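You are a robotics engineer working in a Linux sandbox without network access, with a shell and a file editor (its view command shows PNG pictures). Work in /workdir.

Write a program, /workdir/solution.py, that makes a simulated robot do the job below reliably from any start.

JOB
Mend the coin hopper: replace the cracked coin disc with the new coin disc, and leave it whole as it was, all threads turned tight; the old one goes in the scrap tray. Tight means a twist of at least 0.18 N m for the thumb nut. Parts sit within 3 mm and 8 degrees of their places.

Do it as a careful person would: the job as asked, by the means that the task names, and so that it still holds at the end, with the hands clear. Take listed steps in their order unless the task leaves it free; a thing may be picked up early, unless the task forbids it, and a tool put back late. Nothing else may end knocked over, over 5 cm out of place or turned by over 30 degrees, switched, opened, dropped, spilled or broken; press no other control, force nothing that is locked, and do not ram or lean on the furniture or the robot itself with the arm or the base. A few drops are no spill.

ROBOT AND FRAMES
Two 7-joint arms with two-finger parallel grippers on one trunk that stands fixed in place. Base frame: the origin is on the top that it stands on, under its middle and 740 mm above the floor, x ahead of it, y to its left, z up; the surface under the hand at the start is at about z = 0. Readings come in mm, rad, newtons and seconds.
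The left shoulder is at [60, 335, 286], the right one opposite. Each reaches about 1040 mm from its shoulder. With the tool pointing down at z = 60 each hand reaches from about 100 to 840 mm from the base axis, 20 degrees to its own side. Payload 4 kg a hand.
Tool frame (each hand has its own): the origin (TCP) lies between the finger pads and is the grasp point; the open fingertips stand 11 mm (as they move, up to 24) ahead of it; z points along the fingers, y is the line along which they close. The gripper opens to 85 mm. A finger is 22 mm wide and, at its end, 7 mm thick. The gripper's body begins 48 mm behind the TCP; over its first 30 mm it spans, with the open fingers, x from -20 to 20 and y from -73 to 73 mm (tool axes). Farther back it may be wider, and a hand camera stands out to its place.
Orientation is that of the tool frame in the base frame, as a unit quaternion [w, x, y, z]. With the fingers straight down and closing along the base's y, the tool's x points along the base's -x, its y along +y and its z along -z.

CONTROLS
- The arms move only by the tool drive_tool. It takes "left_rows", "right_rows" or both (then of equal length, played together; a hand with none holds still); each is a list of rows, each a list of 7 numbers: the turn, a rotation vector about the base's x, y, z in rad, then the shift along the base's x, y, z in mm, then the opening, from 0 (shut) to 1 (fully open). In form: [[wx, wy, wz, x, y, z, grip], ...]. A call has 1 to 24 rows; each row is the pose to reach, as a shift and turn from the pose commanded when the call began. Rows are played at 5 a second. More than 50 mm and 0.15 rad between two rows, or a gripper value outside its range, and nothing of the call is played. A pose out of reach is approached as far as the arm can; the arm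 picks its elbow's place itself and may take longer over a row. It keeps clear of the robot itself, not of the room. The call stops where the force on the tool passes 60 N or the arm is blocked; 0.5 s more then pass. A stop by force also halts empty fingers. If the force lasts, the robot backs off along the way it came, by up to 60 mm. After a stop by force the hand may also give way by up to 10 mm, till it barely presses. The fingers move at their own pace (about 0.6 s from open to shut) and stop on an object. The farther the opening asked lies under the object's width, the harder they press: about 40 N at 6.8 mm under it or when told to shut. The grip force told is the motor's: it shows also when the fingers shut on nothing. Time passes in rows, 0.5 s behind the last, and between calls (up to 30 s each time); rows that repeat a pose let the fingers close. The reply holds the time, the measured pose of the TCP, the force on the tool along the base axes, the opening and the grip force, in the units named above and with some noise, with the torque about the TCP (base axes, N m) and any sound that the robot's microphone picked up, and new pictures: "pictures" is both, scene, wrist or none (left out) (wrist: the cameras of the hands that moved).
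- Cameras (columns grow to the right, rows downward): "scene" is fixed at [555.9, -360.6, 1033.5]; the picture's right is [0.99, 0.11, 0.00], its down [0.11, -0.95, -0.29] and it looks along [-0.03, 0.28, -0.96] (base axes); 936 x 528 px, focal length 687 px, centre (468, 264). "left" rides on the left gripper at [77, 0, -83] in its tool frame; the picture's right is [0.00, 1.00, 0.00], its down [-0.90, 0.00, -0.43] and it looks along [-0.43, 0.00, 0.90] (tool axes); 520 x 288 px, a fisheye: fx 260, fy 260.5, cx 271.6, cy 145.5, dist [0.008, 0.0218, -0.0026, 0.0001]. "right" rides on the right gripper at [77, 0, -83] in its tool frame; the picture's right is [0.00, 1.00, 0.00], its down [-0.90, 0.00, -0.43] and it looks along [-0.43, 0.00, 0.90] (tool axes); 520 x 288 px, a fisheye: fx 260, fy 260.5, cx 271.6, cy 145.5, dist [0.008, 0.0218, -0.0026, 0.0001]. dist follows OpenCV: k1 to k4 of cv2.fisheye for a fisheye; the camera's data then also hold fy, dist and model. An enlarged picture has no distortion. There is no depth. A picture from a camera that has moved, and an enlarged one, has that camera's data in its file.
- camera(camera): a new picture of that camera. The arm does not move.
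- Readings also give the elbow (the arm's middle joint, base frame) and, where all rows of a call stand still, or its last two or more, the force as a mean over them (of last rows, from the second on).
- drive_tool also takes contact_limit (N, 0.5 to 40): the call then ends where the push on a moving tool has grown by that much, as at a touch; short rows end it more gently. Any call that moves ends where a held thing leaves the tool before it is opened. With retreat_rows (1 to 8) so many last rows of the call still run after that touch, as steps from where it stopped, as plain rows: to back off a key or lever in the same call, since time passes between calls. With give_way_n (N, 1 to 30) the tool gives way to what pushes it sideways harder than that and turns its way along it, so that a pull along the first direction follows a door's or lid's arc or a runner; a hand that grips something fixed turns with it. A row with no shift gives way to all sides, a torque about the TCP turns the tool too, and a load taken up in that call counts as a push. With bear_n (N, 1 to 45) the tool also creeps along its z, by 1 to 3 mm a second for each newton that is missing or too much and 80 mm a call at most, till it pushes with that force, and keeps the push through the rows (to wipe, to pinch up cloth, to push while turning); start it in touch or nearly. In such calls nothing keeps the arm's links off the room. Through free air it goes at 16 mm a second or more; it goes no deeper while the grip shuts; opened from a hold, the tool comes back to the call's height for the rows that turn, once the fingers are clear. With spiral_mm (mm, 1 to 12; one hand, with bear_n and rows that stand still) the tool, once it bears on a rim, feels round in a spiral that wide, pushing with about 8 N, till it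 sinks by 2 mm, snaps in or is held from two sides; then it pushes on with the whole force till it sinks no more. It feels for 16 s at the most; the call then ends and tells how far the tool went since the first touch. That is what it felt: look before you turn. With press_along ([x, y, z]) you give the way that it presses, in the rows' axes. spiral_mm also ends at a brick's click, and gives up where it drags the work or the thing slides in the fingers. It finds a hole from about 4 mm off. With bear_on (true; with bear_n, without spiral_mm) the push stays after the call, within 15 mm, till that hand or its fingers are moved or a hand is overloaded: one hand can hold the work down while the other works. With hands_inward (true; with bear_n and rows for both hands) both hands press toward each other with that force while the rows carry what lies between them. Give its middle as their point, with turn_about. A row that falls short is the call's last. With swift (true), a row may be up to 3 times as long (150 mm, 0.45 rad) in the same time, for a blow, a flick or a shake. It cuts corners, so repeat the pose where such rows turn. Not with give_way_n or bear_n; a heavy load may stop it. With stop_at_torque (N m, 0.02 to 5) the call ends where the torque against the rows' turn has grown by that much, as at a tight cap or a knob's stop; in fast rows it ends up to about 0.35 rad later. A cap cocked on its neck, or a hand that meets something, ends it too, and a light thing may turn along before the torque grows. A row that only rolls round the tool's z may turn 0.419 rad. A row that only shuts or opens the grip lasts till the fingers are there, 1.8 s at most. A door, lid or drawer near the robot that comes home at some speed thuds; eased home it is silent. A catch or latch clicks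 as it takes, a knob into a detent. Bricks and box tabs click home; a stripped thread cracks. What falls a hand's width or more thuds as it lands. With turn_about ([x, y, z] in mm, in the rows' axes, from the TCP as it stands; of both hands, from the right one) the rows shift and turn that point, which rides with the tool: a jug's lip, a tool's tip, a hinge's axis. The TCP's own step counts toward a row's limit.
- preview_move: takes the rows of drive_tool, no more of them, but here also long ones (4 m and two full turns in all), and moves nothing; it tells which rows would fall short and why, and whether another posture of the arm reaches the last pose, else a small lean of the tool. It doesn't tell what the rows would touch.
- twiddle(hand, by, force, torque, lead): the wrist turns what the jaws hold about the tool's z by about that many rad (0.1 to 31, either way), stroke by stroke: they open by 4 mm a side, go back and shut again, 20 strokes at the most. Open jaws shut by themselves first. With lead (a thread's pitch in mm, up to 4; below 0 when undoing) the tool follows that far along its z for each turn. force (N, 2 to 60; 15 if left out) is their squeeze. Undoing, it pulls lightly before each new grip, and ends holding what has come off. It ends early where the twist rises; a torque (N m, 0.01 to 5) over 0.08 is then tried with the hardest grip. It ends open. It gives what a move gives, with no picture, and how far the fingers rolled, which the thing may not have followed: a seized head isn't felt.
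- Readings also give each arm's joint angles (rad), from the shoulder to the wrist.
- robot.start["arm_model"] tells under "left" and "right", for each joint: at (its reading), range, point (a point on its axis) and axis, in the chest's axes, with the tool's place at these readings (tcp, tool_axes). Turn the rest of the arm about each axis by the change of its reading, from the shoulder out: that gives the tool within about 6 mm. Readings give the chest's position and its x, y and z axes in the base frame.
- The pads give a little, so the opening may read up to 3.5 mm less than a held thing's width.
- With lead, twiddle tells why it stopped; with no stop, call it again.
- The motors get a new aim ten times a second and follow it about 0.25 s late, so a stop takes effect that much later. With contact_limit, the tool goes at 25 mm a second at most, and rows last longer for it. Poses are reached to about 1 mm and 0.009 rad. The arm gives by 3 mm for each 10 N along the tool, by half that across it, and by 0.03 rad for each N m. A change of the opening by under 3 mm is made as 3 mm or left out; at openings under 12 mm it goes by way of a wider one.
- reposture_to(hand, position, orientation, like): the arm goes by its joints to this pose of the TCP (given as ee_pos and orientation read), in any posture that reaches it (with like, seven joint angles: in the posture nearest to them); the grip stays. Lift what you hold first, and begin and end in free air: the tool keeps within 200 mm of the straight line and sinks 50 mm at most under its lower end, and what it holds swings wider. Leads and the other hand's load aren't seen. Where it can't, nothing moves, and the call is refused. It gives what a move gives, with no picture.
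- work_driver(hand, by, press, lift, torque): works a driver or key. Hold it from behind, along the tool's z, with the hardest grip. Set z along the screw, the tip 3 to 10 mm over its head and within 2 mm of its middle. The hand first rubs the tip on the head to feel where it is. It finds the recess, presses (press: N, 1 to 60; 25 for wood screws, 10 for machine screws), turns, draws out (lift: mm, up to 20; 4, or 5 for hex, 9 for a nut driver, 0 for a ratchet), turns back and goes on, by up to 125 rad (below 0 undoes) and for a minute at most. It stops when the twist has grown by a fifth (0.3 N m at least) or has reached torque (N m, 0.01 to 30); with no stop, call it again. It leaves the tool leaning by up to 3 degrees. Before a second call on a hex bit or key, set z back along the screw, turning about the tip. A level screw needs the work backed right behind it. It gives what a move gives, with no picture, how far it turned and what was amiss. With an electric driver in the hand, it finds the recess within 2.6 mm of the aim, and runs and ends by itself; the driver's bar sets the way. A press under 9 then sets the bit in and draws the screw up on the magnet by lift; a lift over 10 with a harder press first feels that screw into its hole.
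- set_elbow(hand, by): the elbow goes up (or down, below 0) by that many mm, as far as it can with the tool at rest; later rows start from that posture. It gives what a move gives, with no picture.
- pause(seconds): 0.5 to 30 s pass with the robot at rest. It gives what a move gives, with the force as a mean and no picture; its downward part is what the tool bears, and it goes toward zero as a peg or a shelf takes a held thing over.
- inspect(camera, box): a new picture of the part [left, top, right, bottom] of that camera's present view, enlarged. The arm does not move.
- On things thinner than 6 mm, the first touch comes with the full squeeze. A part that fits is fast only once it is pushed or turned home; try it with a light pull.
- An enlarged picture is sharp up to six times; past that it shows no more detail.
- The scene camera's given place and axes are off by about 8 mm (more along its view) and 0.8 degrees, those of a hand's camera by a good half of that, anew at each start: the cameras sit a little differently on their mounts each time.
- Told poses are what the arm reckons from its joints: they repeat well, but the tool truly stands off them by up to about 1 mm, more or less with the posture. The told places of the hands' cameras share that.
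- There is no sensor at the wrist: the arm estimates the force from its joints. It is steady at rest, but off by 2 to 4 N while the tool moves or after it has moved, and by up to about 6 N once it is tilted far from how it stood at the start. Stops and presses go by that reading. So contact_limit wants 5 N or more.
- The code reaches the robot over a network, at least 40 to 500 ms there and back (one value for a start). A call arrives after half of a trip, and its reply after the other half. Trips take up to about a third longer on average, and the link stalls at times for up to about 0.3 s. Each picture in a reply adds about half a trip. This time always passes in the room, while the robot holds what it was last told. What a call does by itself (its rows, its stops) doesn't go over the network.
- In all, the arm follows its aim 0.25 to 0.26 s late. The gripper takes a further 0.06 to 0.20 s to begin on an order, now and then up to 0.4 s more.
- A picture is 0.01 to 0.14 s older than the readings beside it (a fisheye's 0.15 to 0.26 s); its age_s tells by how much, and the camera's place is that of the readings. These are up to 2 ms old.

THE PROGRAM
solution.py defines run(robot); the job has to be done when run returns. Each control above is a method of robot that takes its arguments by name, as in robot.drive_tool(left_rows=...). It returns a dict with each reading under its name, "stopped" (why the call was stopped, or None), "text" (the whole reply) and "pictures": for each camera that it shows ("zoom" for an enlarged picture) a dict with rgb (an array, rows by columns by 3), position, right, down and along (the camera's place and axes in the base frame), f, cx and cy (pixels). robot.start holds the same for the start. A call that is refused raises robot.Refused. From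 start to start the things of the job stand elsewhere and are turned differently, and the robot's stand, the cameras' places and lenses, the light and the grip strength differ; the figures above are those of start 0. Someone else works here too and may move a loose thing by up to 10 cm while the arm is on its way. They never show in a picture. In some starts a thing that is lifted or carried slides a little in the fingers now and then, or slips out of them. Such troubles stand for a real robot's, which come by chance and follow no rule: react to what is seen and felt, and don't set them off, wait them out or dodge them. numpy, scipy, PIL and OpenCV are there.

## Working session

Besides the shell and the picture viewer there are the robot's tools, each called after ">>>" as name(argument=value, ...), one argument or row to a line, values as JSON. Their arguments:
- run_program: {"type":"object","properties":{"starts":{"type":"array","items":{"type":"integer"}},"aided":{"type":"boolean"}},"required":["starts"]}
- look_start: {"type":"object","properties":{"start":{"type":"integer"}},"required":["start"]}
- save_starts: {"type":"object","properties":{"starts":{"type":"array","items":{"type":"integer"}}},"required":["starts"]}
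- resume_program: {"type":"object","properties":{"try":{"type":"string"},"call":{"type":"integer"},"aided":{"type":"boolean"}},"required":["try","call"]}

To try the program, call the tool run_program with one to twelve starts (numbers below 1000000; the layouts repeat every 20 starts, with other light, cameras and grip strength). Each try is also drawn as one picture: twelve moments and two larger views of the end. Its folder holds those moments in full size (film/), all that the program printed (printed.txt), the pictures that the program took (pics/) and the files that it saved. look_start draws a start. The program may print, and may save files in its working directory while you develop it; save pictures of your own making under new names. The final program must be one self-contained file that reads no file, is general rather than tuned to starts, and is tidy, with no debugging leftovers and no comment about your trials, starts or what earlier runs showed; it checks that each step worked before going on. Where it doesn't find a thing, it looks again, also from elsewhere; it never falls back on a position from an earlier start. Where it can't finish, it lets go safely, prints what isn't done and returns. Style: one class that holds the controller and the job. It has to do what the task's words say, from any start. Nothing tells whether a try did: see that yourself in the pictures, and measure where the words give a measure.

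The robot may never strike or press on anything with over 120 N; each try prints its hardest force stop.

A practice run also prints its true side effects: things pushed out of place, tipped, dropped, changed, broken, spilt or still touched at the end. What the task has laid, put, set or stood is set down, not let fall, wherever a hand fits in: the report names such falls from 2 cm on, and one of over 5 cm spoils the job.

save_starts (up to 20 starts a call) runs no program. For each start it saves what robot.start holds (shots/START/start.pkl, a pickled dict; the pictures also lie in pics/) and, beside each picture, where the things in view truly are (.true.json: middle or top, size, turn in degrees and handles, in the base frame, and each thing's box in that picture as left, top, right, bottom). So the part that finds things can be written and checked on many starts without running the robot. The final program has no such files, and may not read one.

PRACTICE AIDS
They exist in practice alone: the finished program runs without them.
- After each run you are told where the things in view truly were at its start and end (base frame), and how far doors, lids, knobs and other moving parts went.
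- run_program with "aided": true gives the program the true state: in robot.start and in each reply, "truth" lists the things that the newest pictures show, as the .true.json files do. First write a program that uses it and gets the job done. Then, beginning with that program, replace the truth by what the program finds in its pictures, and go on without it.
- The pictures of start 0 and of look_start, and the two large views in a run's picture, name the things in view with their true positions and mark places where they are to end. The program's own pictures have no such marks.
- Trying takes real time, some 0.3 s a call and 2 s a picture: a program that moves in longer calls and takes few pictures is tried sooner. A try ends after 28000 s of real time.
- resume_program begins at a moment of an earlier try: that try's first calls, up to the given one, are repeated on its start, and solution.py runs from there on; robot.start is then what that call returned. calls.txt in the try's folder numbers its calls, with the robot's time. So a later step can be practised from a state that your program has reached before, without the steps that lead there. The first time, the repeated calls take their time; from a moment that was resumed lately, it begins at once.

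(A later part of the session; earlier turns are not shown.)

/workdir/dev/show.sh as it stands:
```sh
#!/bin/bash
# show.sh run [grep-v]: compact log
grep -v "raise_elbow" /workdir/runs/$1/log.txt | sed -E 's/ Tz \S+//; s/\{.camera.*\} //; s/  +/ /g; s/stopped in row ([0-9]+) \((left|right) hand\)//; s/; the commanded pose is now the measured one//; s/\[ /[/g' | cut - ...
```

```bash
cd /workdir; cat dev/tile.py; python3 dev/tile.py 037_start226:14,16,31,32,35,37,4,13; cat src/20_shapes.py
```

```text
import sys,glob
from PIL import Image
# tile.py run:num ...
L=[a.split(':') for a in sys.argv[1:]]
L=[(r,int(n)) for r,ns in L for n in ns.split(',')]
W=Image.new('RGB',(1260,(len(L)+2)//3*280))
for i,(r,n) in enumerate(L):
    f=[g for g in sorted(glob.glob(f'/workdir/runs/{r}/pics/*.png'),key=lambda g:int(g.split('/')[-1].split('_')[0])) if '/000_' not in g][n-1:n]
    if not f: print('none',r,n); continue
    im=Image.open(f[0]); s=min(420/im.size[0],280/im.size[1]); W.paste(im.resize((int(im.size[0]*s),int(im.size[1]*s))),(i%3*420,i//3*280))
W.save('/workdir/v.png')


# ---------------------------------------------------------------- shapes
# An edge is a row: a point, its tangent, and the way that its wall faces if it is the foot of
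# a wall, which shows from that side only. A part's origin is the middle of its underside.

def ring(radius, height, centre=(0, 0), wall=0, spacing=1.5):
    angles = np.linspace(0, TURN, max(24, int(TURN * radius / spacing)), endpoint=False)
    out = np.column_stack([np.cos(angles), np.sin(angles), 0 * angles])
    return np.hstack([out * radius + [*centre, height], np.cross(UP, out), out * wall])


def line(start, end, wall=0, spacing=1.5):
    along = np.subtract(end, start)
    count = max(3, int(norm(along) / spacing))
    points = start + along * (np.arange(count)[:, None] + 1) / (count + 1)
    rest = np.r_[unit(along), np.cross(unit(along), UP) * wall]
    return np.hstack([points, np.tile(rest, (count, 1))])


def square(half, height, part=1.0, **style):
    side = line((half, -half * part, height), (half, half * part, height), **style)
    return repeated(side, 4)


def repeated(edges, times):
    """Edges copied round the z axis."""
    turns = [frame(yaw=TURN * k / times)[:3, :3] for k in range(times)]
    return np.vstack([(edges.reshape(-1, 3) @ turn.T).reshape(-1, 9) for turn in turns])


def moved(edges, shift):
    return edges + np.r_[shift, np.zeros(6)]


def mirrored(edges):
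    return np.vstack([edges, edges * np.tile([1, -1, 1], 3)])


def nut_shape():
    top = [ring(13.07, 17, spacing=1), ring(3.25, 17, spacing=0.6)]
    under = np.vstack([ring(13, 5, wall=1, spacing=1), ring(7.8, 0, wall=1, spacing=0.8),
                       ring(3.25, 0.5, spacing=1)])
    under[:, 6:] -= UP
    solids = [drum(ORIGIN, 14.2, 5.8, 16.2), drum(ORIGIN, 7.9, 0.4, 5)]
    return Record(edges=np.vstack([*top, under]), solids=solids, colour="yellow", period=0,
                  radius=14, height=17, step=1.5, tint=0.2)


def cap_shape():
    edges = [ring(11, 16, spacing=1), ring(8, 19, spacing=1), ring(11, 0, spacing=1)]
    return Record(edges=np.vstack(edges), solids=[drum(ORIGIN, 11, 0, 16), drum(ORIGIN, 8, 0, 19)],
                  colour="yellow", period=0, radius=11, height=19, step=1.5, tint=0.2)


def stirrer_shape():
    blade = np.vstack([mirrored(line((13, 2.45, 11.3), (30, 2.45, 11.3), spacing=0.9)),
                       line((31, -2, 11.3), (31, 2, 11.3), spacing=0.5)])
    edges = [ring(12, 14, spacing=1), ring(12, 0, wall=1, spacing=1),
             square(5.58, 14, spacing=0.9), repeated(blade, 2)]
    solids = [drum(ORIGIN, 12, 0, 14), block(ORIGIN, (-31, -2.4, 2), (31, 2.4, 11.3))]
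    return Record(edges=np.vstack(edges), solids=solids, colour="red", period=TURN / 2,
                  radius=31, height=14, step=1.5, tint=0.15)


def disc_shape(colour):
    pocket = np.vstack([ring(11.9, 5, (19, 19)), ring(11.9, 0, (19, 19), wall=-1, spacing=3)])
    edges = [ring(41.5, 5, spacing=2), ring(41.5, 0, wall=1, spacing=4), repeated(pocket, 4),
             ring(12, 19), square(5.58, 19, spacing=0.9)]
    return Record(edges=np.vstack(edges), solids=[drum(ORIGIN, 12, 0, 19)], colour=colour,
                  period=TURN / 4, radius=42, height=19, step=2.5, tint=0.25)


def bowl_shape():
    ear = [mirrored(line((32, 48.95, 3.5), (99, 12.75, 3.5), spacing=2)),
           line((102, -8, 3.5), (102, 8, 3.5)), line((-28, 50.3, 3.5), (28, 50.3, 3.5), spacing=3),
           ring(4.3, 3.5, (88, 0), spacing=1)]
    edges = [ring(50.42, 54, spacing=3), ring(46.85, 54, spacing=3), repeated(np.vstack(ear), 2)]
    wall = [block(frame(yaw=yaw), (44, -12.5, 6), (48.5, 12.5, 53))
            for yaw in np.arange(12) * TURN / 12]
    return Record(edges=np.vstack(edges), solids=wall, colour="blue", period=TURN / 2,
                  radius=103, height=54, step=3, tint=0.3)


def hopper_shape():
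    """The whole hopper, as it looks with bowl and nuts on."""
    bowl, nut = bowl_shape(), nut_shape()
    nuts = repeated(moved(nut.edges[nut.edges[:, 2] == nut.height][::2], (STUD, 0, SEAT["nut"])), 2)
    edges = [moved(bowl.edges, (0, 0, SEAT["bowl"])), nuts,
             moved(cap_shape().edges[::2], (0, 0, SEAT["cap"]))]
    solids = [placed(solid, frame((0, 0, SEAT["bowl"]))) for solid in bowl.solids] \
        + [drum(frame((x, 0, SEAT["nut"])), 13, 0, 17) for x in (-STUD, STUD)]
    return Record(edges=np.vstack(edges), solids=solids, colour="blue", period=TURN / 2,
                  radius=110, height=108, step=3, tint=0.3)


def tray_shape():
    """The tray is of one colour: its rim shows well on the far sides, its foot on the near ones."""
    corner = ring(10, 35, (52.3, 52.3), wall=-1)
    edges = [square(62.3, 35, 0.84, wall=-1, spacing=3), square(59.7, 35, 0.85, wall=-1, spacing=6),
             square(62.3, 0, 0.84, wall=1, spacing=2), repeated(corner[1:len(corner) // 4], 4)]
    return Record(edges=np.vstack(edges), solids=[], colour="red", period=TURN / 4,
                  radius=88, height=35, step=3, tint=0.25)


def leaflet_shape():
    """The outline and ruling of the leaflet's page, which leans back from its front foot."""
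    strokes = [((x, 0), (x, 304)) for x in (-210, 210)] \
        + [((x, 8), (x, 277)) for x in (-101, 0, 101)] \
        + [((-210, y), (210, y)) for y in (0, 304)] + [((-202, 143.5), (202, 143.5))] \
        + [((113, y), (188, y)) for y in (50.5, 89.7)] \
        + [((x, 50), (x, 90)) for x in (113.3, 188.3)] \
        + [((-101, 218), (0, 189)), ((0, 210), (101, 181.5)), ((101, 200.5), (202, 172))]
    edges = np.vstack([line((*a, 0), (*b, 0), spacing=9) for a, b in strokes])
    edges = carry(motion([0, 0, 0, PAGE_LEAN, 0, 0]), edges.reshape(-1, 3)).reshape(-1, 9)
    return Record(edges=edges, solids=[], colour=None, period=TURN, radius=260, height=265, step=5)


def make_things():
    """The things of the job.

    bulk is the room that one takes. The rest tells how it is gripped: the height of the
    fingertips over its underside, the jaws' opening round it and on it, and how far off its middle.
    """
    def thing(name, kind, shape, bulk, tips=0, opening=0, width=0, aside=0):
        return Record(name=name, kind=kind, shape=shape, bulk=bulk, tips=tips, opening=opening,
                      width=width, aside=aside, pose=None, seat=None, seated=False, fitted=False,
                      lost=False, seen_by=None)

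    def nut(name):
        return thing(name, "nut", nut_shape(), [drum(ORIGIN, 14, 0, 17)], 3.8, 35, 27)

    def disc(name, colour):
        bulk = [drum(ORIGIN, 42, 0, 5), drum(ORIGIN, 12, 0, 19)]
        return thing(name, "disc", disc_shape(colour), bulk, 7, 36, 24)

    stirrer = stirrer_shape()
    page = motion([0, 0, 0, PAGE_LEAN, 0, 0])
    return Record(
        hopper=thing("hopper", "hopper", hopper_shape(),
                     [block(ORIGIN, BODY * (-1, -1, 0), BODY), drum(ORIGIN, 7, 0, PIN_TOP),
                      block(ORIGIN, (-128, -13, 0), (128, 13, 10)),
                      block(ORIGIN, (-22, -70, 0), (22, 70, 40))]
                     + [drum(frame((x, 0, 0)), 3, 0, STUD_TOP) for x in (-STUD, STUD)]),
        leaflet=thing("leaflet", "leaflet", leaflet_shape(),
                      [block(page, (-212, 0, -4), (212, 307, 2)),
                       block(ORIGIN, (-212, 0, 0), (212, 195, 3))]),
        tray=thing("scrap tray", "tray", tray_shape(),
                   [block(frame(yaw=yaw), (59, -63, 0), (63, 63, 35))
                    for yaw in np.arange(4) * TURN / 4]),
        new=disc("new coin disc", "white"), old=disc("cracked coin disc", "tan"),
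        stirrer=thing("stirrer", "stirrer", stirrer, stirrer.solids, 3, 36, 24),
        cap=thing("spindle cap", "cap", cap_shape(), [drum(ORIGIN, 11, 0, 19)], 3, 35, 22),
        bowl=thing("bowl", "bowl", bowl_shape(),
                   [drum(ORIGIN, 51, 0, 54), block(ORIGIN, (-102, -16, 0), (102, 16, 4)),
                    block(ORIGIN, (-72, -40, 0), (72, 40, 4))], 37, 22, 5, 48.6),
        first_nut=nut("first thumb nut"), second_nut=nut("second thumb nut"))


def grip_on(part, spin, tilt, side=1):
    """A tool pose in a part's axes.

    Tilted, the pads' lower corners take the grip. From an eighth of a turn on, the fingertips
    also stay off the table while the part lies on its side.
    """
    sine, cosine = math.sin(tilt), math.cos(tilt)
    tips, past = part.tips + 11 * abs(sine), 9.5 * sine
    if cosine < 0.72:
        tips = part.shape.height / 2 + 3 * cosine
        past = math.copysign(min(8, part.width / 2 - 1.5 - 11 * abs(cosine)), sine)
    return frame((0, 0, tips), spin) @ DOWN @ frame((past, side * part.aside, 0)) \
        @ motion([0, 0, 0, 0, tilt, 0]) @ frame((0, 0, -FINGERTIP))


def grips_from_above(part, pose, tilt, askew=False):
    """All grips of one tilt that come from above and end over what a part at a pose lies on."""
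    if part.shape.period and abs(tilt) > 0.75:
        return np.empty((0, 4, 4))
    if part.shape.period == TURN / 2:
        spins = np.add.outer((0, TURN / 2), (0, -0.5, 0.5) if askew else 0).ravel()
    else:
        spins = math.atan2(pose[2, 1], pose[2, 0] + 1e-3) + np.arange(24) * TURN / 24
    grips = np.array([grip_on(part, spin, tilt, side) for spin in spins
                      for side in ((1, -1) if part.aside else (1,))])
    rises = (pose @ grips)[:, 2]
    tips = rises[:, 2:] @ (FINGERTIP, 1) - np.abs(rises[:, :2]) @ (11, part.opening / 2 + 7)
    return grips[(rises[:, 2] < -0.62) & (tips > lowest(part.shape, pose))]


def lowest(shape, pose):
    return min(pose[2, 3], carry(pose, shape.edges[:, :3])[:, 2].min())


def resting(part, hold):
    """How a hand that isn't turned lays its part down: upright if it can, else on the side."""
    pose = frame(-(DOWN @ hold)[:3, 3]) @ DOWN @ hold
    pose = swung(pose, UP if pose[2, 2] > 0.55 else pose[:3, 2] * (1, 1, 0))
    return raised(pose, -lowest(part.shape, pose))


def outline(part):
    """Points round a part, in its own axes."""
    if part.kind == "bowl":
        ears = [(x, y, 0) for x in (-102, 102) for y in (-11, 11)] \
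            + [(x, y, 0) for x in (-66, 66) for y in (-31, 0, 31)]
        return np.vstack([ring(51, 0, spacing=20)[::2, :3], ring(51, 54, spacing=20)[::2, :3], ears])
    if part.kind == "stirrer":
        return np.vstack([ring(12, 0)[::6, :3], [(x, 0, 2) for x in (-31, -20, 20, 31)]])
    points = ring(part.shape.radius, 0, spacing=20)[::2, :3]
    return np.vstack([points, points[::2] / 2, [(0, 0, 0)]])


def crowding(room):
    """The cost of laying a part down with so little room round it."""
    return np.where(room > 18, (np.maximum(0, 60 - room) / 12) ** 2, np.inf)
```

View /workdir/v.png

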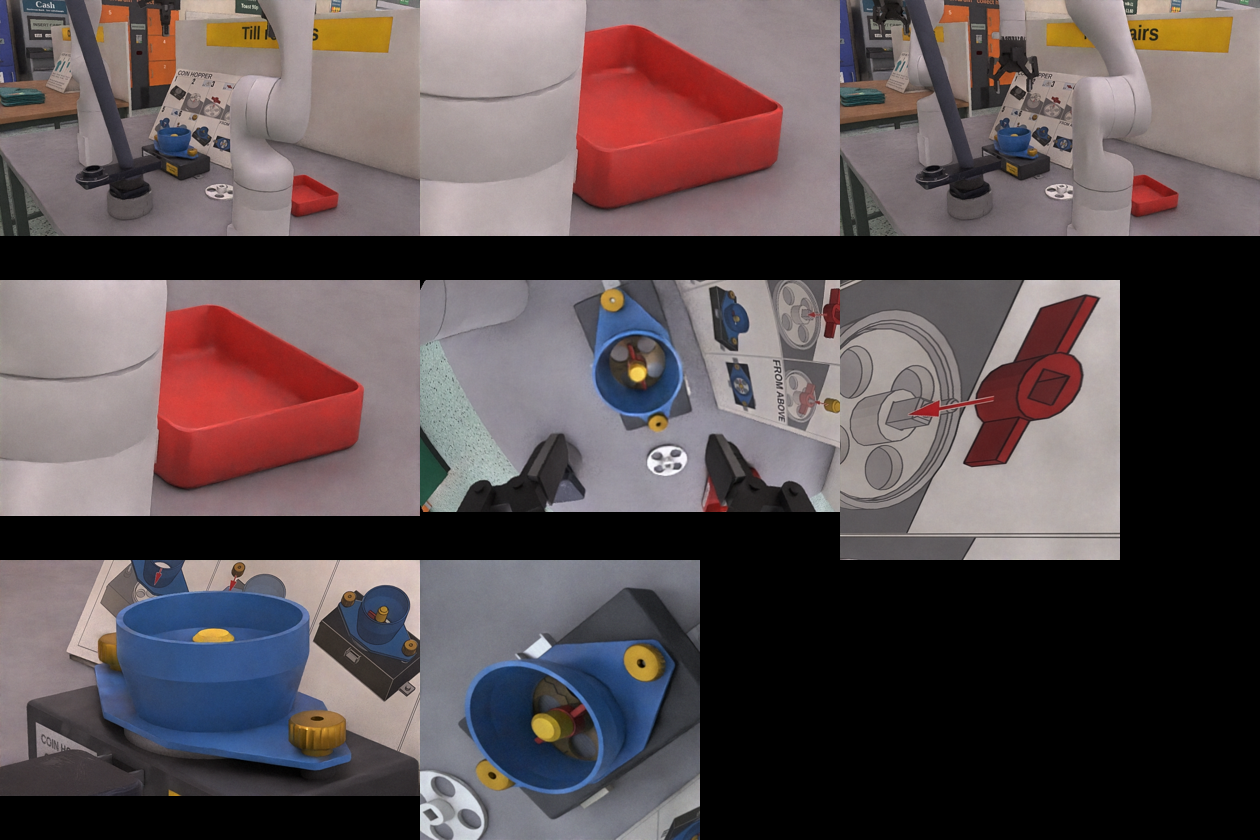

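```bash
cd /workdir; W=210 bash dev/show.sh 037_start220 | grep -B12 -A14 "Trouble" ; echo ==========; W=210 bash dev/show.sh 037_start237 | grep -B7 -A14 "Trouble"
```

```text
145 329s r take_off/take/set_jaws 1 [500.5 -19.7 91.8] r-0.62 l0.00 sw-0.18 j0.8,0.8,0.3 e [0.1 0. -0.2] F [2.3, 1.3, 3.4] w 24.0 g 32.6 
146 331s r take/lift_off/slide 5 [500.2 -19.5 109.6] r-0.62 l0.00 sw-0.17 j0.8,0.7,0.3 e [-0.2 0.2 -0.4] F [0.2, 2.4, 1.6] w 24.0 g 32.8 
147 332s r take/lift_off/slide 2 [500. -20.2 132.6] r-0.62 l0.00 sw-0.18 j0.8,0.7,0.3 e [-0.4 -0.5 -0.4] F [1.3, 1.6, 0.4] w 24.0 g 32.8 
148 inspect lift_off/check_hold/zoom pic 27
 HOLD stirrer share 0.89/0.92 [-0.6 -0. 27.8] lean 0.7 
149 335s r travel/take_route/follow 8 [692.6 -210.9 132.4] r-0.60 l0.01 sw-0.27 j0.3,1.0,0.4 e [-0.3 0.6 -0.2] F [1.3, 0.8, 0.8] w 24.0 g 32.5 
150 337s r travel/take_route/follow 4 [692.9 -211.4 52.2] r-0.60 l0.01 sw-0.29 j0.3,1.0,0.4 e [-0. 0.1 -0.6] F [1.6, 1.0, 2.3] w 24.0 g 32.0 
151 inspect set_down/check_hold/zoom pic 28
 HOLD stirrer share 0.89/0.91 [-0.8 -0. 27.9] lean 0.2 
152 338s r set_aside/set_down/slide 2 {'contact_limit': 9} [695. -211.5 41.2] r-0.60 l0.02 sw-0.29 j0.3,1.1,0.4 e [2.1 -0. 4.3] F [2.4, 2.7, 6.9] w 24.0 g 32.9 
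153 340s r set_down/lower/slide 4 {'contact_limit': 6} [693.3 -211.4 34.7] r-0.60 l0.02 sw-0.29 j0.3,1.1,0.4 e [0.4 0.1 10.8] F [1.6, 3.3, 4.2] w 24.0 g 32.9 STOP : the force on the tool changed by as much as w
154 341s r set_down/lower/slide 4 {'contact_limit': 9} [693.2 -211.5 34.4] r-0.60 l0.02 sw-0.29 j0.3,1.1,0.4 e [0.3 -0. 15.5] F [1.3, 2.6, 3.6] w 24.0 g 32.5 STOP : the force on the tool changed by as much as w
>>> Trouble: the stirrer doesn't come to rest where it should.
155 343s r _run_code/recover/slide 5 [692.8 -211.6 94.4] r-0.60 l0.02 sw-0.29 j0.3,1.0,0.4 e [-0.4 -0.1 0. ] F [0.8, 0.3, 2.3] w 24.0 g 32.7 
156 345s r travel/take_route/follow 3 [693. -211.2 52.4] r-0.60 l0.01 sw-0.28 j0.3,1.0,0.4 e [0.1 0.3 -0.5] F [0.3, 1.5, 1.5] w 24.0 g 32.6 
157 inspect set_down/check_hold/zoom pic 29
 HOLD stirrer share 0.95/0.91 [-2. 0.1 26.7] lean 16.3 
158 347s r set_aside/set_down/slide 3 {'contact_limit': 9} [686.6 -209.2 35.9] r-0.59 l0.29 sw-0.33 j0.5,0.9,0.4 e [-0.6 -0.1 0.8] F [-0.3, 0.9, 1.3] w 24.0 g 32.6 
159 349s r set_down/lower/slide 4 {'contact_limit': 6} [687.1 -209.1 26.6] r-0.59 l0.28 sw-0.33 j0.5,1.0,0.4 e [-0.1 -0. 4.5] F [1.0, 1.7, 3.7] w 24.0 g 33.6 STOP : the force on the tool changed by as much as w
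160 350s r set_down/release/set_jaws 1 [687.1 -209.1 26.5] r-0.59 l0.28 sw-0.33 j0.5,1.0,0.4 e [0. 0. -0.1] F [1.3, 1.8, 3.1] w 35.9 g 0.0 
161 351s r set_down/release/slide 5 [686.8 -209.1 71.6] r-0.59 l0.29 sw-0.33 j0.5,0.9,0.4 e [-0.3 0. 0. ] F [1.7, 3.6, -0.3] w 35.9 g 0.1 
162 inspect measure/sight/zoom pic 30
 SIGHT stirrer share 0.88/0.95 cpu 0.3 [692.6 -211.4 -0. ] -22.5 lean 0.0 
>>> Done: take off the stirrer.
163 353s r travel/take_route/follow 2 [686.5 -209.2 123.9] r-0.59 l0.29 sw-0.33 j0.5,0.8,0.5 e [-0.3 -0.1 -0.5] F [-0.3, 2.4, -0.2] w 35.9 g 0.0 
165 357s r travel/take_route/follow 9 [495. -19.6 124.4] r-0.63 l0.39 sw-0.21 j1.0,0.6,0.4 e [0.2 0. 0. ] F [1.1, 2.9, 0.2] w 35.9 g 0.0 
166 inspect measure/sight/zoom pic 31
==========
>>> Done: lay the cracked disc in the scrap tray.
184 394s r travel/take_route/follow 6 [619.5 -60.4 76. ] r0.08 l0.00 sw0.09 j0.4,1.0,-0.1 e [-0.2 -0.6 -0. ] F [1.7, -0.9, -0.7] w 36.0 g 0.1 
185 inspect measure/sight/zoom pic 35
 SIGHT new coin disc share 0.75/0.92 cpu 0.5 [618.6 -59.8 -0. ] 1.1 lean 0.0 
186 396s r take/descend/slide 2 [619.1 -59.4 58.7] r0.08 l0.00 sw0.09 j0.4,1.0,-0.1 e [0.5 0.4 -0.3] F [1.8, -1.1, -0.9] w 36.0 g 0.1 
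187 398s r descend/lower/slide 7 {'contact_limit': 8} [618.4 -59.2 30.4] r0.08 l0.00 sw0.09 j0.4,1.0,-0.1 e [-0.2 0.6 -0.6] F [0.4, -0.8, -0.7] w 36.0 g 0.1 
188 400s r fetch/take/set_jaws 1 [618.3 -59.2 30.8] r0.08 l0.01 sw0.09 j0.4,1.0,-0.1 e [-0.3 0.6 -0.2] F [0.5, -0.6, -0.6] w 0.0 g 33.5 
>>> Trouble: the fingers aren't on the new coin disc as they should be.
189 401s r _run_code/recover/set_jaws 1 [618.3 -59.2 30.7] r0.08 l0.01 sw0.09 j0.4,1.0,-0.1 e [-0.3 0.6 -0.3] F [0.6, -0.7, -0.5] w 34.7 g 0.1 
190 403s r _run_code/recover/slide 4 [617.5 -58.4 91.4] r0.08 l0.01 sw0.09 j0.4,0.9,-0.1 e [-0.8 0.8 0.7] F [1.0, -1.1, -0.7] w 34.7 g 0.1 
191 404s r travel/take_route/follow 3 [618. -59.7 75.7] r0.08 l0.01 sw0.09 j0.4,0.9,-0.1 e [-0.6 0.1 -0.3] F [0.7, -1.0, 0.3] w 34.7 g 0.1 
192 inspect measure/sight/zoom pic 36
 SIGHT new coin disc share 0.13/0.94 cpu 0.5 NONE
193 camera take/find/picture pic 37
194 inspect spot/sight/zoom pic 38
 SIGHT new coin disc share 0.95/0.97 cpu 5.3 [597.5 23.3 -0.5] 0.6 lean 0.1 
195 413s r travel/take_route/follow 5 [597.8 23.5 76.1] r-0.05 l0.00 sw0.09 j0.5,1.0,-0.1 e [-0.1 0.4 0.1] F [0.3, -0.6, -0.9] w 34.7 g 0.1 
196 inspect measure/sight/zoom pic 39
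 SIGHT new coin disc share 0.84/0.92 cpu 0.5 [598. 23.3 -0. ] 0.6 lean 0.0 
197 415s r take/descend/slide 2 [598. 23.5 59.5] r-0.06 l0.00 sw0.09 j0.5,1.0,-0.1 e [-0. 0.2 0.5] F [0.9, -0.8, -0.6] w 34.7 g 0.1 
198 418s r descend/lower/slide 8 {'contact_limit': 8} [598.1 23.3 30.5] r-0.06 l0.00 sw0.09 j0.5,1.1,-0.1 e [0.1 -0. -0.5] F [1.3, 0.4, -0.8] w 34.7 g 0.0 
199 419s r fetch/take/set_jaws 1 [598.1 23.2 31. ] r-0.06 l0.00 sw0.09 j0.5,1.1,-0.1 e [0.1 -0.1 0. ] F [1.1, 0.3, -0.3] w 24.3 g 42.0 
```

```bash
cd /workdir; W=210 bash dev/show.sh 037_start211 | grep -B3 -A22 "Trouble"
```

```text
266 556s r fetch/take/set_jaws 1 [594.2 -69.1 27.7] r0.00 l0.00 sw-0.02 j0.5,1.0,0.1 e [0.3 -0.2 -0.1] F [0.5, 0.8, 1.3] w 26.9 g 34.5 
267 557s r fetch/take/slide 2 [594.3 -69.5 52.8] r0.00 l0.00 sw-0.02 j0.5,0.9,0.1 e [0.4 -0.6 0. ] F [0.8, 0.2, -1.7] w 26.9 g 35.6 
268 559s r travel/take_route/follow 2 [594.5 -69.1 116.1] r0.00 l0.00 sw-0.02 j0.5,0.8,0.1 e [0.2 0.4 0.4] F [-0.2, 0.7, 0.0] w 0.0 g 28.1 STOP : the held thing left the tool
>>> Trouble: the first thumb nut slipped out of the fingers.
269 560s r _run_code/recover/set_jaws 1 [594.4 -69.2 115.9] r0.00 l0.00 sw-0.02 j0.5,0.8,0.1 e [-0.1 -0.1 -0.2] F [-0.1, 0.7, -0.1] w 34.7 g 0.1 
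270 562s r _run_code/recover/slide 4 [594.3 -69.6 165.3] r0.00 l0.00 sw-0.02 j0.5,0.8,0.1 e [-0.1 -0.4 0.3] F [-0.5, 1.1, -0.6] w 34.7 g 0.0 
271 camera recover/find/picture pic 48
272 inspect spot/sight/zoom pic 49
 SIGHT first thumb nut share 1.00/0.58 cpu 8.6 [542.7 -4.2 -1. ] 26.5 lean 0.3 
273 573s r travel/take_route/follow 5 [543.3 -4.8 72.4] r-0.40 l0.01 sw-0.06 j0.6,0.9,0.1 e [0.1 -0.4 -0.4] F [-0.6, -1.0, 0.0] w 34.7 g 0.0 
274 inspect measure/sight/zoom pic 50
 SIGHT first thumb nut share 0.98/0.58 cpu 0.3 [542.8 -4.7 -0. ] 26.5 lean 0.0 
275 575s r take/descend/slide 2 [542. -5.1 56.1] r-0.40 l0.00 sw-0.06 j0.6,0.9,0.1 e [-0.8 -0.4 0.3] F [-0.7, 0.1, 1.4] w 34.7 g 0.1 
276 578s r descend/lower/slide 8 {'contact_limit': 8} [542.7 -5. 27.9] r-0.40 l0.01 sw-0.06 j0.6,0.9,0.1 e [-0.1 -0.3 0.1] F [0.6, 0.9, 0.7] w 34.7 g 0.0 
277 579s r fetch/take/set_jaws 1 [542.7 -4.8 28.4] r-0.41 l0.01 sw-0.06 j0.6,0.9,0.1 e [-0.1 -0.1 0.6] F [0.3, 1.3, 1.1] w 27.7 g 35.0 
278 580s r fetch/take/slide 2 [542.8 -4.6 52.4] r-0.41 l0.01 sw-0.06 j0.6,0.9,0.1 e [0. 0.1 -0.4] F [-1.1, 0.5, -1.1] w 27.7 g 34.6 
279 581s r travel/take_route/follow 2 [542.7 -5. 117.1] r-0.40 l0.01 sw-0.06 j0.7,0.8,0.1 e [-0.1 -0.4 0.7] F [-0.2, -0.2, -1.4] w 27.7 g 34.3 
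280 583s r travel/take_route/follow 6 [489.3 -21.5 115.8] r-0.00 l0.01 sw0.02 j0.6,0.7,-0.0 e [0.1 -0.1 -0.6] F [-0.1, 0.9, -1.4] w 27.7 g 34.8 
281 586s r put_on/start_nut/stroke 6 [490.2 -20.9 116.5] r1.60 l0.01 sw0.93 j0.1,1.0,-1.1 e [0.8 0.4 0.3] F [-0.4, 0.1, -0.2] w 27.7 g 34.9 
282 inspect start_nut/check_hold/zoom pic 51
 HOLD first thumb nut share 1.00/0.58 [-1.1 -0. 28.7] lean 0.6 
283 587s r enter/settle/slide 3 [488.6 -20.1 101.4] r1.59 l0.00 sw0.92 j0.1,1.0,-1.1 e [0. 0.4 -0.3] F [0.4, 1.0, 0.9] w 27.7 g 34.9 
284 589s r enter/settle/slide 2 [488.7 -20.2 101.8] r1.59 l0.00 sw0.93 j0.1,1.0,-1.1 e [0.1 0.3 0.1] F [0.4, 1.0, 1.0] w 27.7 g 35.0 
285 590s r enter/lower/slide 4 {'contact_limit': 7} [489.2 -20.7 92.4] r1.59 l0.00 sw0.92 j0.1,1.0,-1.1 e [0.6 -0.2 2.7] F [-0.2, -0.4, 5.3] w 27.7 g 35.1 
286 591s r enter/lower/ease 1 [489.2 -20.7 92.4] r1.59 l0.00 sw0.92 j0.1,1.0,-1.1 e [0.6 -0.2 0.3] F [0.6, 0.6, 1.7] w 27.7 g 34.9 
287 595s r put_on/start_nut/stroke 10 [489.9 -21.7 91.5] r-1.60 l0.01 sw-0.91 j1.2,1.0,1.2 e [0. 0.4 0.9] F [-1.9, -0.5, 1.6] w 27.3 g 34.6 
--
330 721s r descend/lower/slide 8 {'contact_limit': 8} [186.1 27.9 27.3] r-0.11 l0.00 sw0.14 j1.1,0.7,-0.2 e [0.3 -0.2 -0.5] F [-0.8, 1.2, 2.3] w 35.1 g 0.0 
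331 722s r fetch/take/set_jaws 1 [186.1 27.9 27.6] r-0.11 l0.00 sw0.14 j1.1,0.7,-0.2 e [0.3 -0.2 -0.2] F [-0.8, 1.2, 2.5] w 27.3 g 34.8 
332 724s r fetch/take/slide 2 [186.4 28.5 52.9] r-0.11 l0.00 sw0.15 j1.1,0.6,-0.2 e [0.6 0.4 0.1] F [-0.9, 0.2, -0.1] w 0.0 g 25.1 STOP : the held thing left the tool
>>> Trouble: the second thumb nut slipped out of the fingers.
333 725s r _run_code/recover/set_jaws 1 [186.3 28.5 52.8] r-0.11 l0.00 sw0.15 j1.1,0.6,-0.2 e [-0.1 0. -0.1] F [-0.9, 0.2, -0.1] w 34.7 g 0.0 
334 727s r _run_code/recover/slide 4 [185.8 28.1 112.5] r-0.11 l0.00 sw0.16 j1.0,0.5,-0.3 e [-0.5 -0.4 -0.3] F [0.2, 0.8, -0.4] w 34.7 g 0.0 
335 camera recover/find/picture pic 54
336 inspect spot/sight/zoom pic 55
 SIGHT second thumb nut share 0.99/0.58 cpu 7.0 [184.7 27.8 -1. ] 139.6 lean 0.3 
337 736s r travel/take_route/follow 3 [185. 28. 72.9] r-0.11 l0.00 sw0.16 j1.0,0.6,-0.3 e [0.1 -0.2 0.1] F [-0.8, -0.3, 1.2] w 34.7 g 0.1 
338 inspect measure/sight/zoom pic 56
 SIGHT second thumb nut share 0.93/0.58 cpu 0.2 [184.6 28.1 -0. ] 139.6 lean 0.0 
339 738s r take/descend/slide 2 [184.8 27.8 55.3] r-0.11 l0.00 sw0.15 j1.1,0.6,-0.2 e [0.2 -0.3 -0.5] F [-0.7, -0.1, 1.5] w 34.7 g 0.0 
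340 740s r descend/lower/slide 7 {'contact_limit': 8} [184.7 28.4 27.9] r-0.11 l0.00 sw0.14 j1.1,0.7,-0.2 e [0.1 0.3 0.1] F [-0.7, 0.6, 0.9] w 34.7 g 0.0 
341 742s r fetch/take/set_jaws 1 [184.7 28.4 27.9] r-0.11 l0.00 sw0.14 j1.1,0.7,-0.2 e [0.1 0.3 0.1] F [-0.6, 0.4, 1.1] w 26.9 g 35.2 
342 743s r fetch/take/slide 2 [184.3 28. 53.3] r-0.11 l0.00 sw0.15 j1.1,0.6,-0.2 e [-0.3 -0.1 0.5] F [-0.5, -0.1, -1.1] w 26.9 g 34.2 
343 744s r travel/take_route/follow 2 [183.8 28.3 116.8] r-0.12 l0.00 sw0.16 j1.0,0.5,-0.3 e [-0.5 0.3 0.9] F [0.2, 0.5, -0.6] w 26.9 g 34.6 
344 746s r travel/take_route/follow 6 [313.2 -20.2 115.7] r0.00 l0.00 sw0.13 j0.7,0.5,-0.2 e [-0.3 -0.1 -0.2] F [-1.7, 0.6, 0.4] w 26.9 g 34.1 
345 749s r put_on/start_nut/stroke 6 [313.9 -20. 115.6] r1.60 l0.01 sw0.98 j0.1,0.9,-1.3 e [0.8 0.4 -0.2] F [0.0, -0.7, -0.5] w 26.9 g 34.8 
346 inspect start_nut/check_hold/zoom pic 57
 HOLD second thumb nut share 0.99/0.58 [-1.3 -0.1 28.7] lean 0.4 
347 751s r enter/settle/slide 3 [312.2 -20. 101.1] r1.59 l0.01 sw0.97 j0.1,1.0,-1.3 e [-0.1 -0.4 -0.6] F [0.6, -0.7, -0.6] w 26.9 g 34.8 
348 752s r enter/settle/slide 2 [312.2 -19.5 102.1] r1.59 l0.00 sw0.97 j0.1,1.0,-1.3 e [-0.1 0.1 0.4] F [0.6, 0.0, -1.0] w 26.9 g 35.4 
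349 753s r enter/settle/slide 2 [312.1 -19.5 102. ] r1.59 l0.00 sw0.97 j0.1,1.0,-1.3 e [-0.2 0.1 0.3] F [0.6, 0.0, -1.0] w 26.9 g 34.8 
350 755s r enter/lower/slide 4 {'contact_limit': 7} [312.6 -20.4 91.9] r1.60 l0.01 sw0.97 j0.1,1.0,-1.3 e [0.3 -0.8 2.2] F [0.4, -0.9, 1.8] w 26.9 g 34.7 STOP : the force on the tool changed by as much as was a
351 758s r put_on/start_nut/stroke 10 [314. -20.8 91. ] r-1.60 l0.01 sw-0.56 j1.5,0.7,1.0 e [-0.1 -0.4 0.6] F [-2.5, -3.9, -0.2] w 26.9 g 34.4 
```

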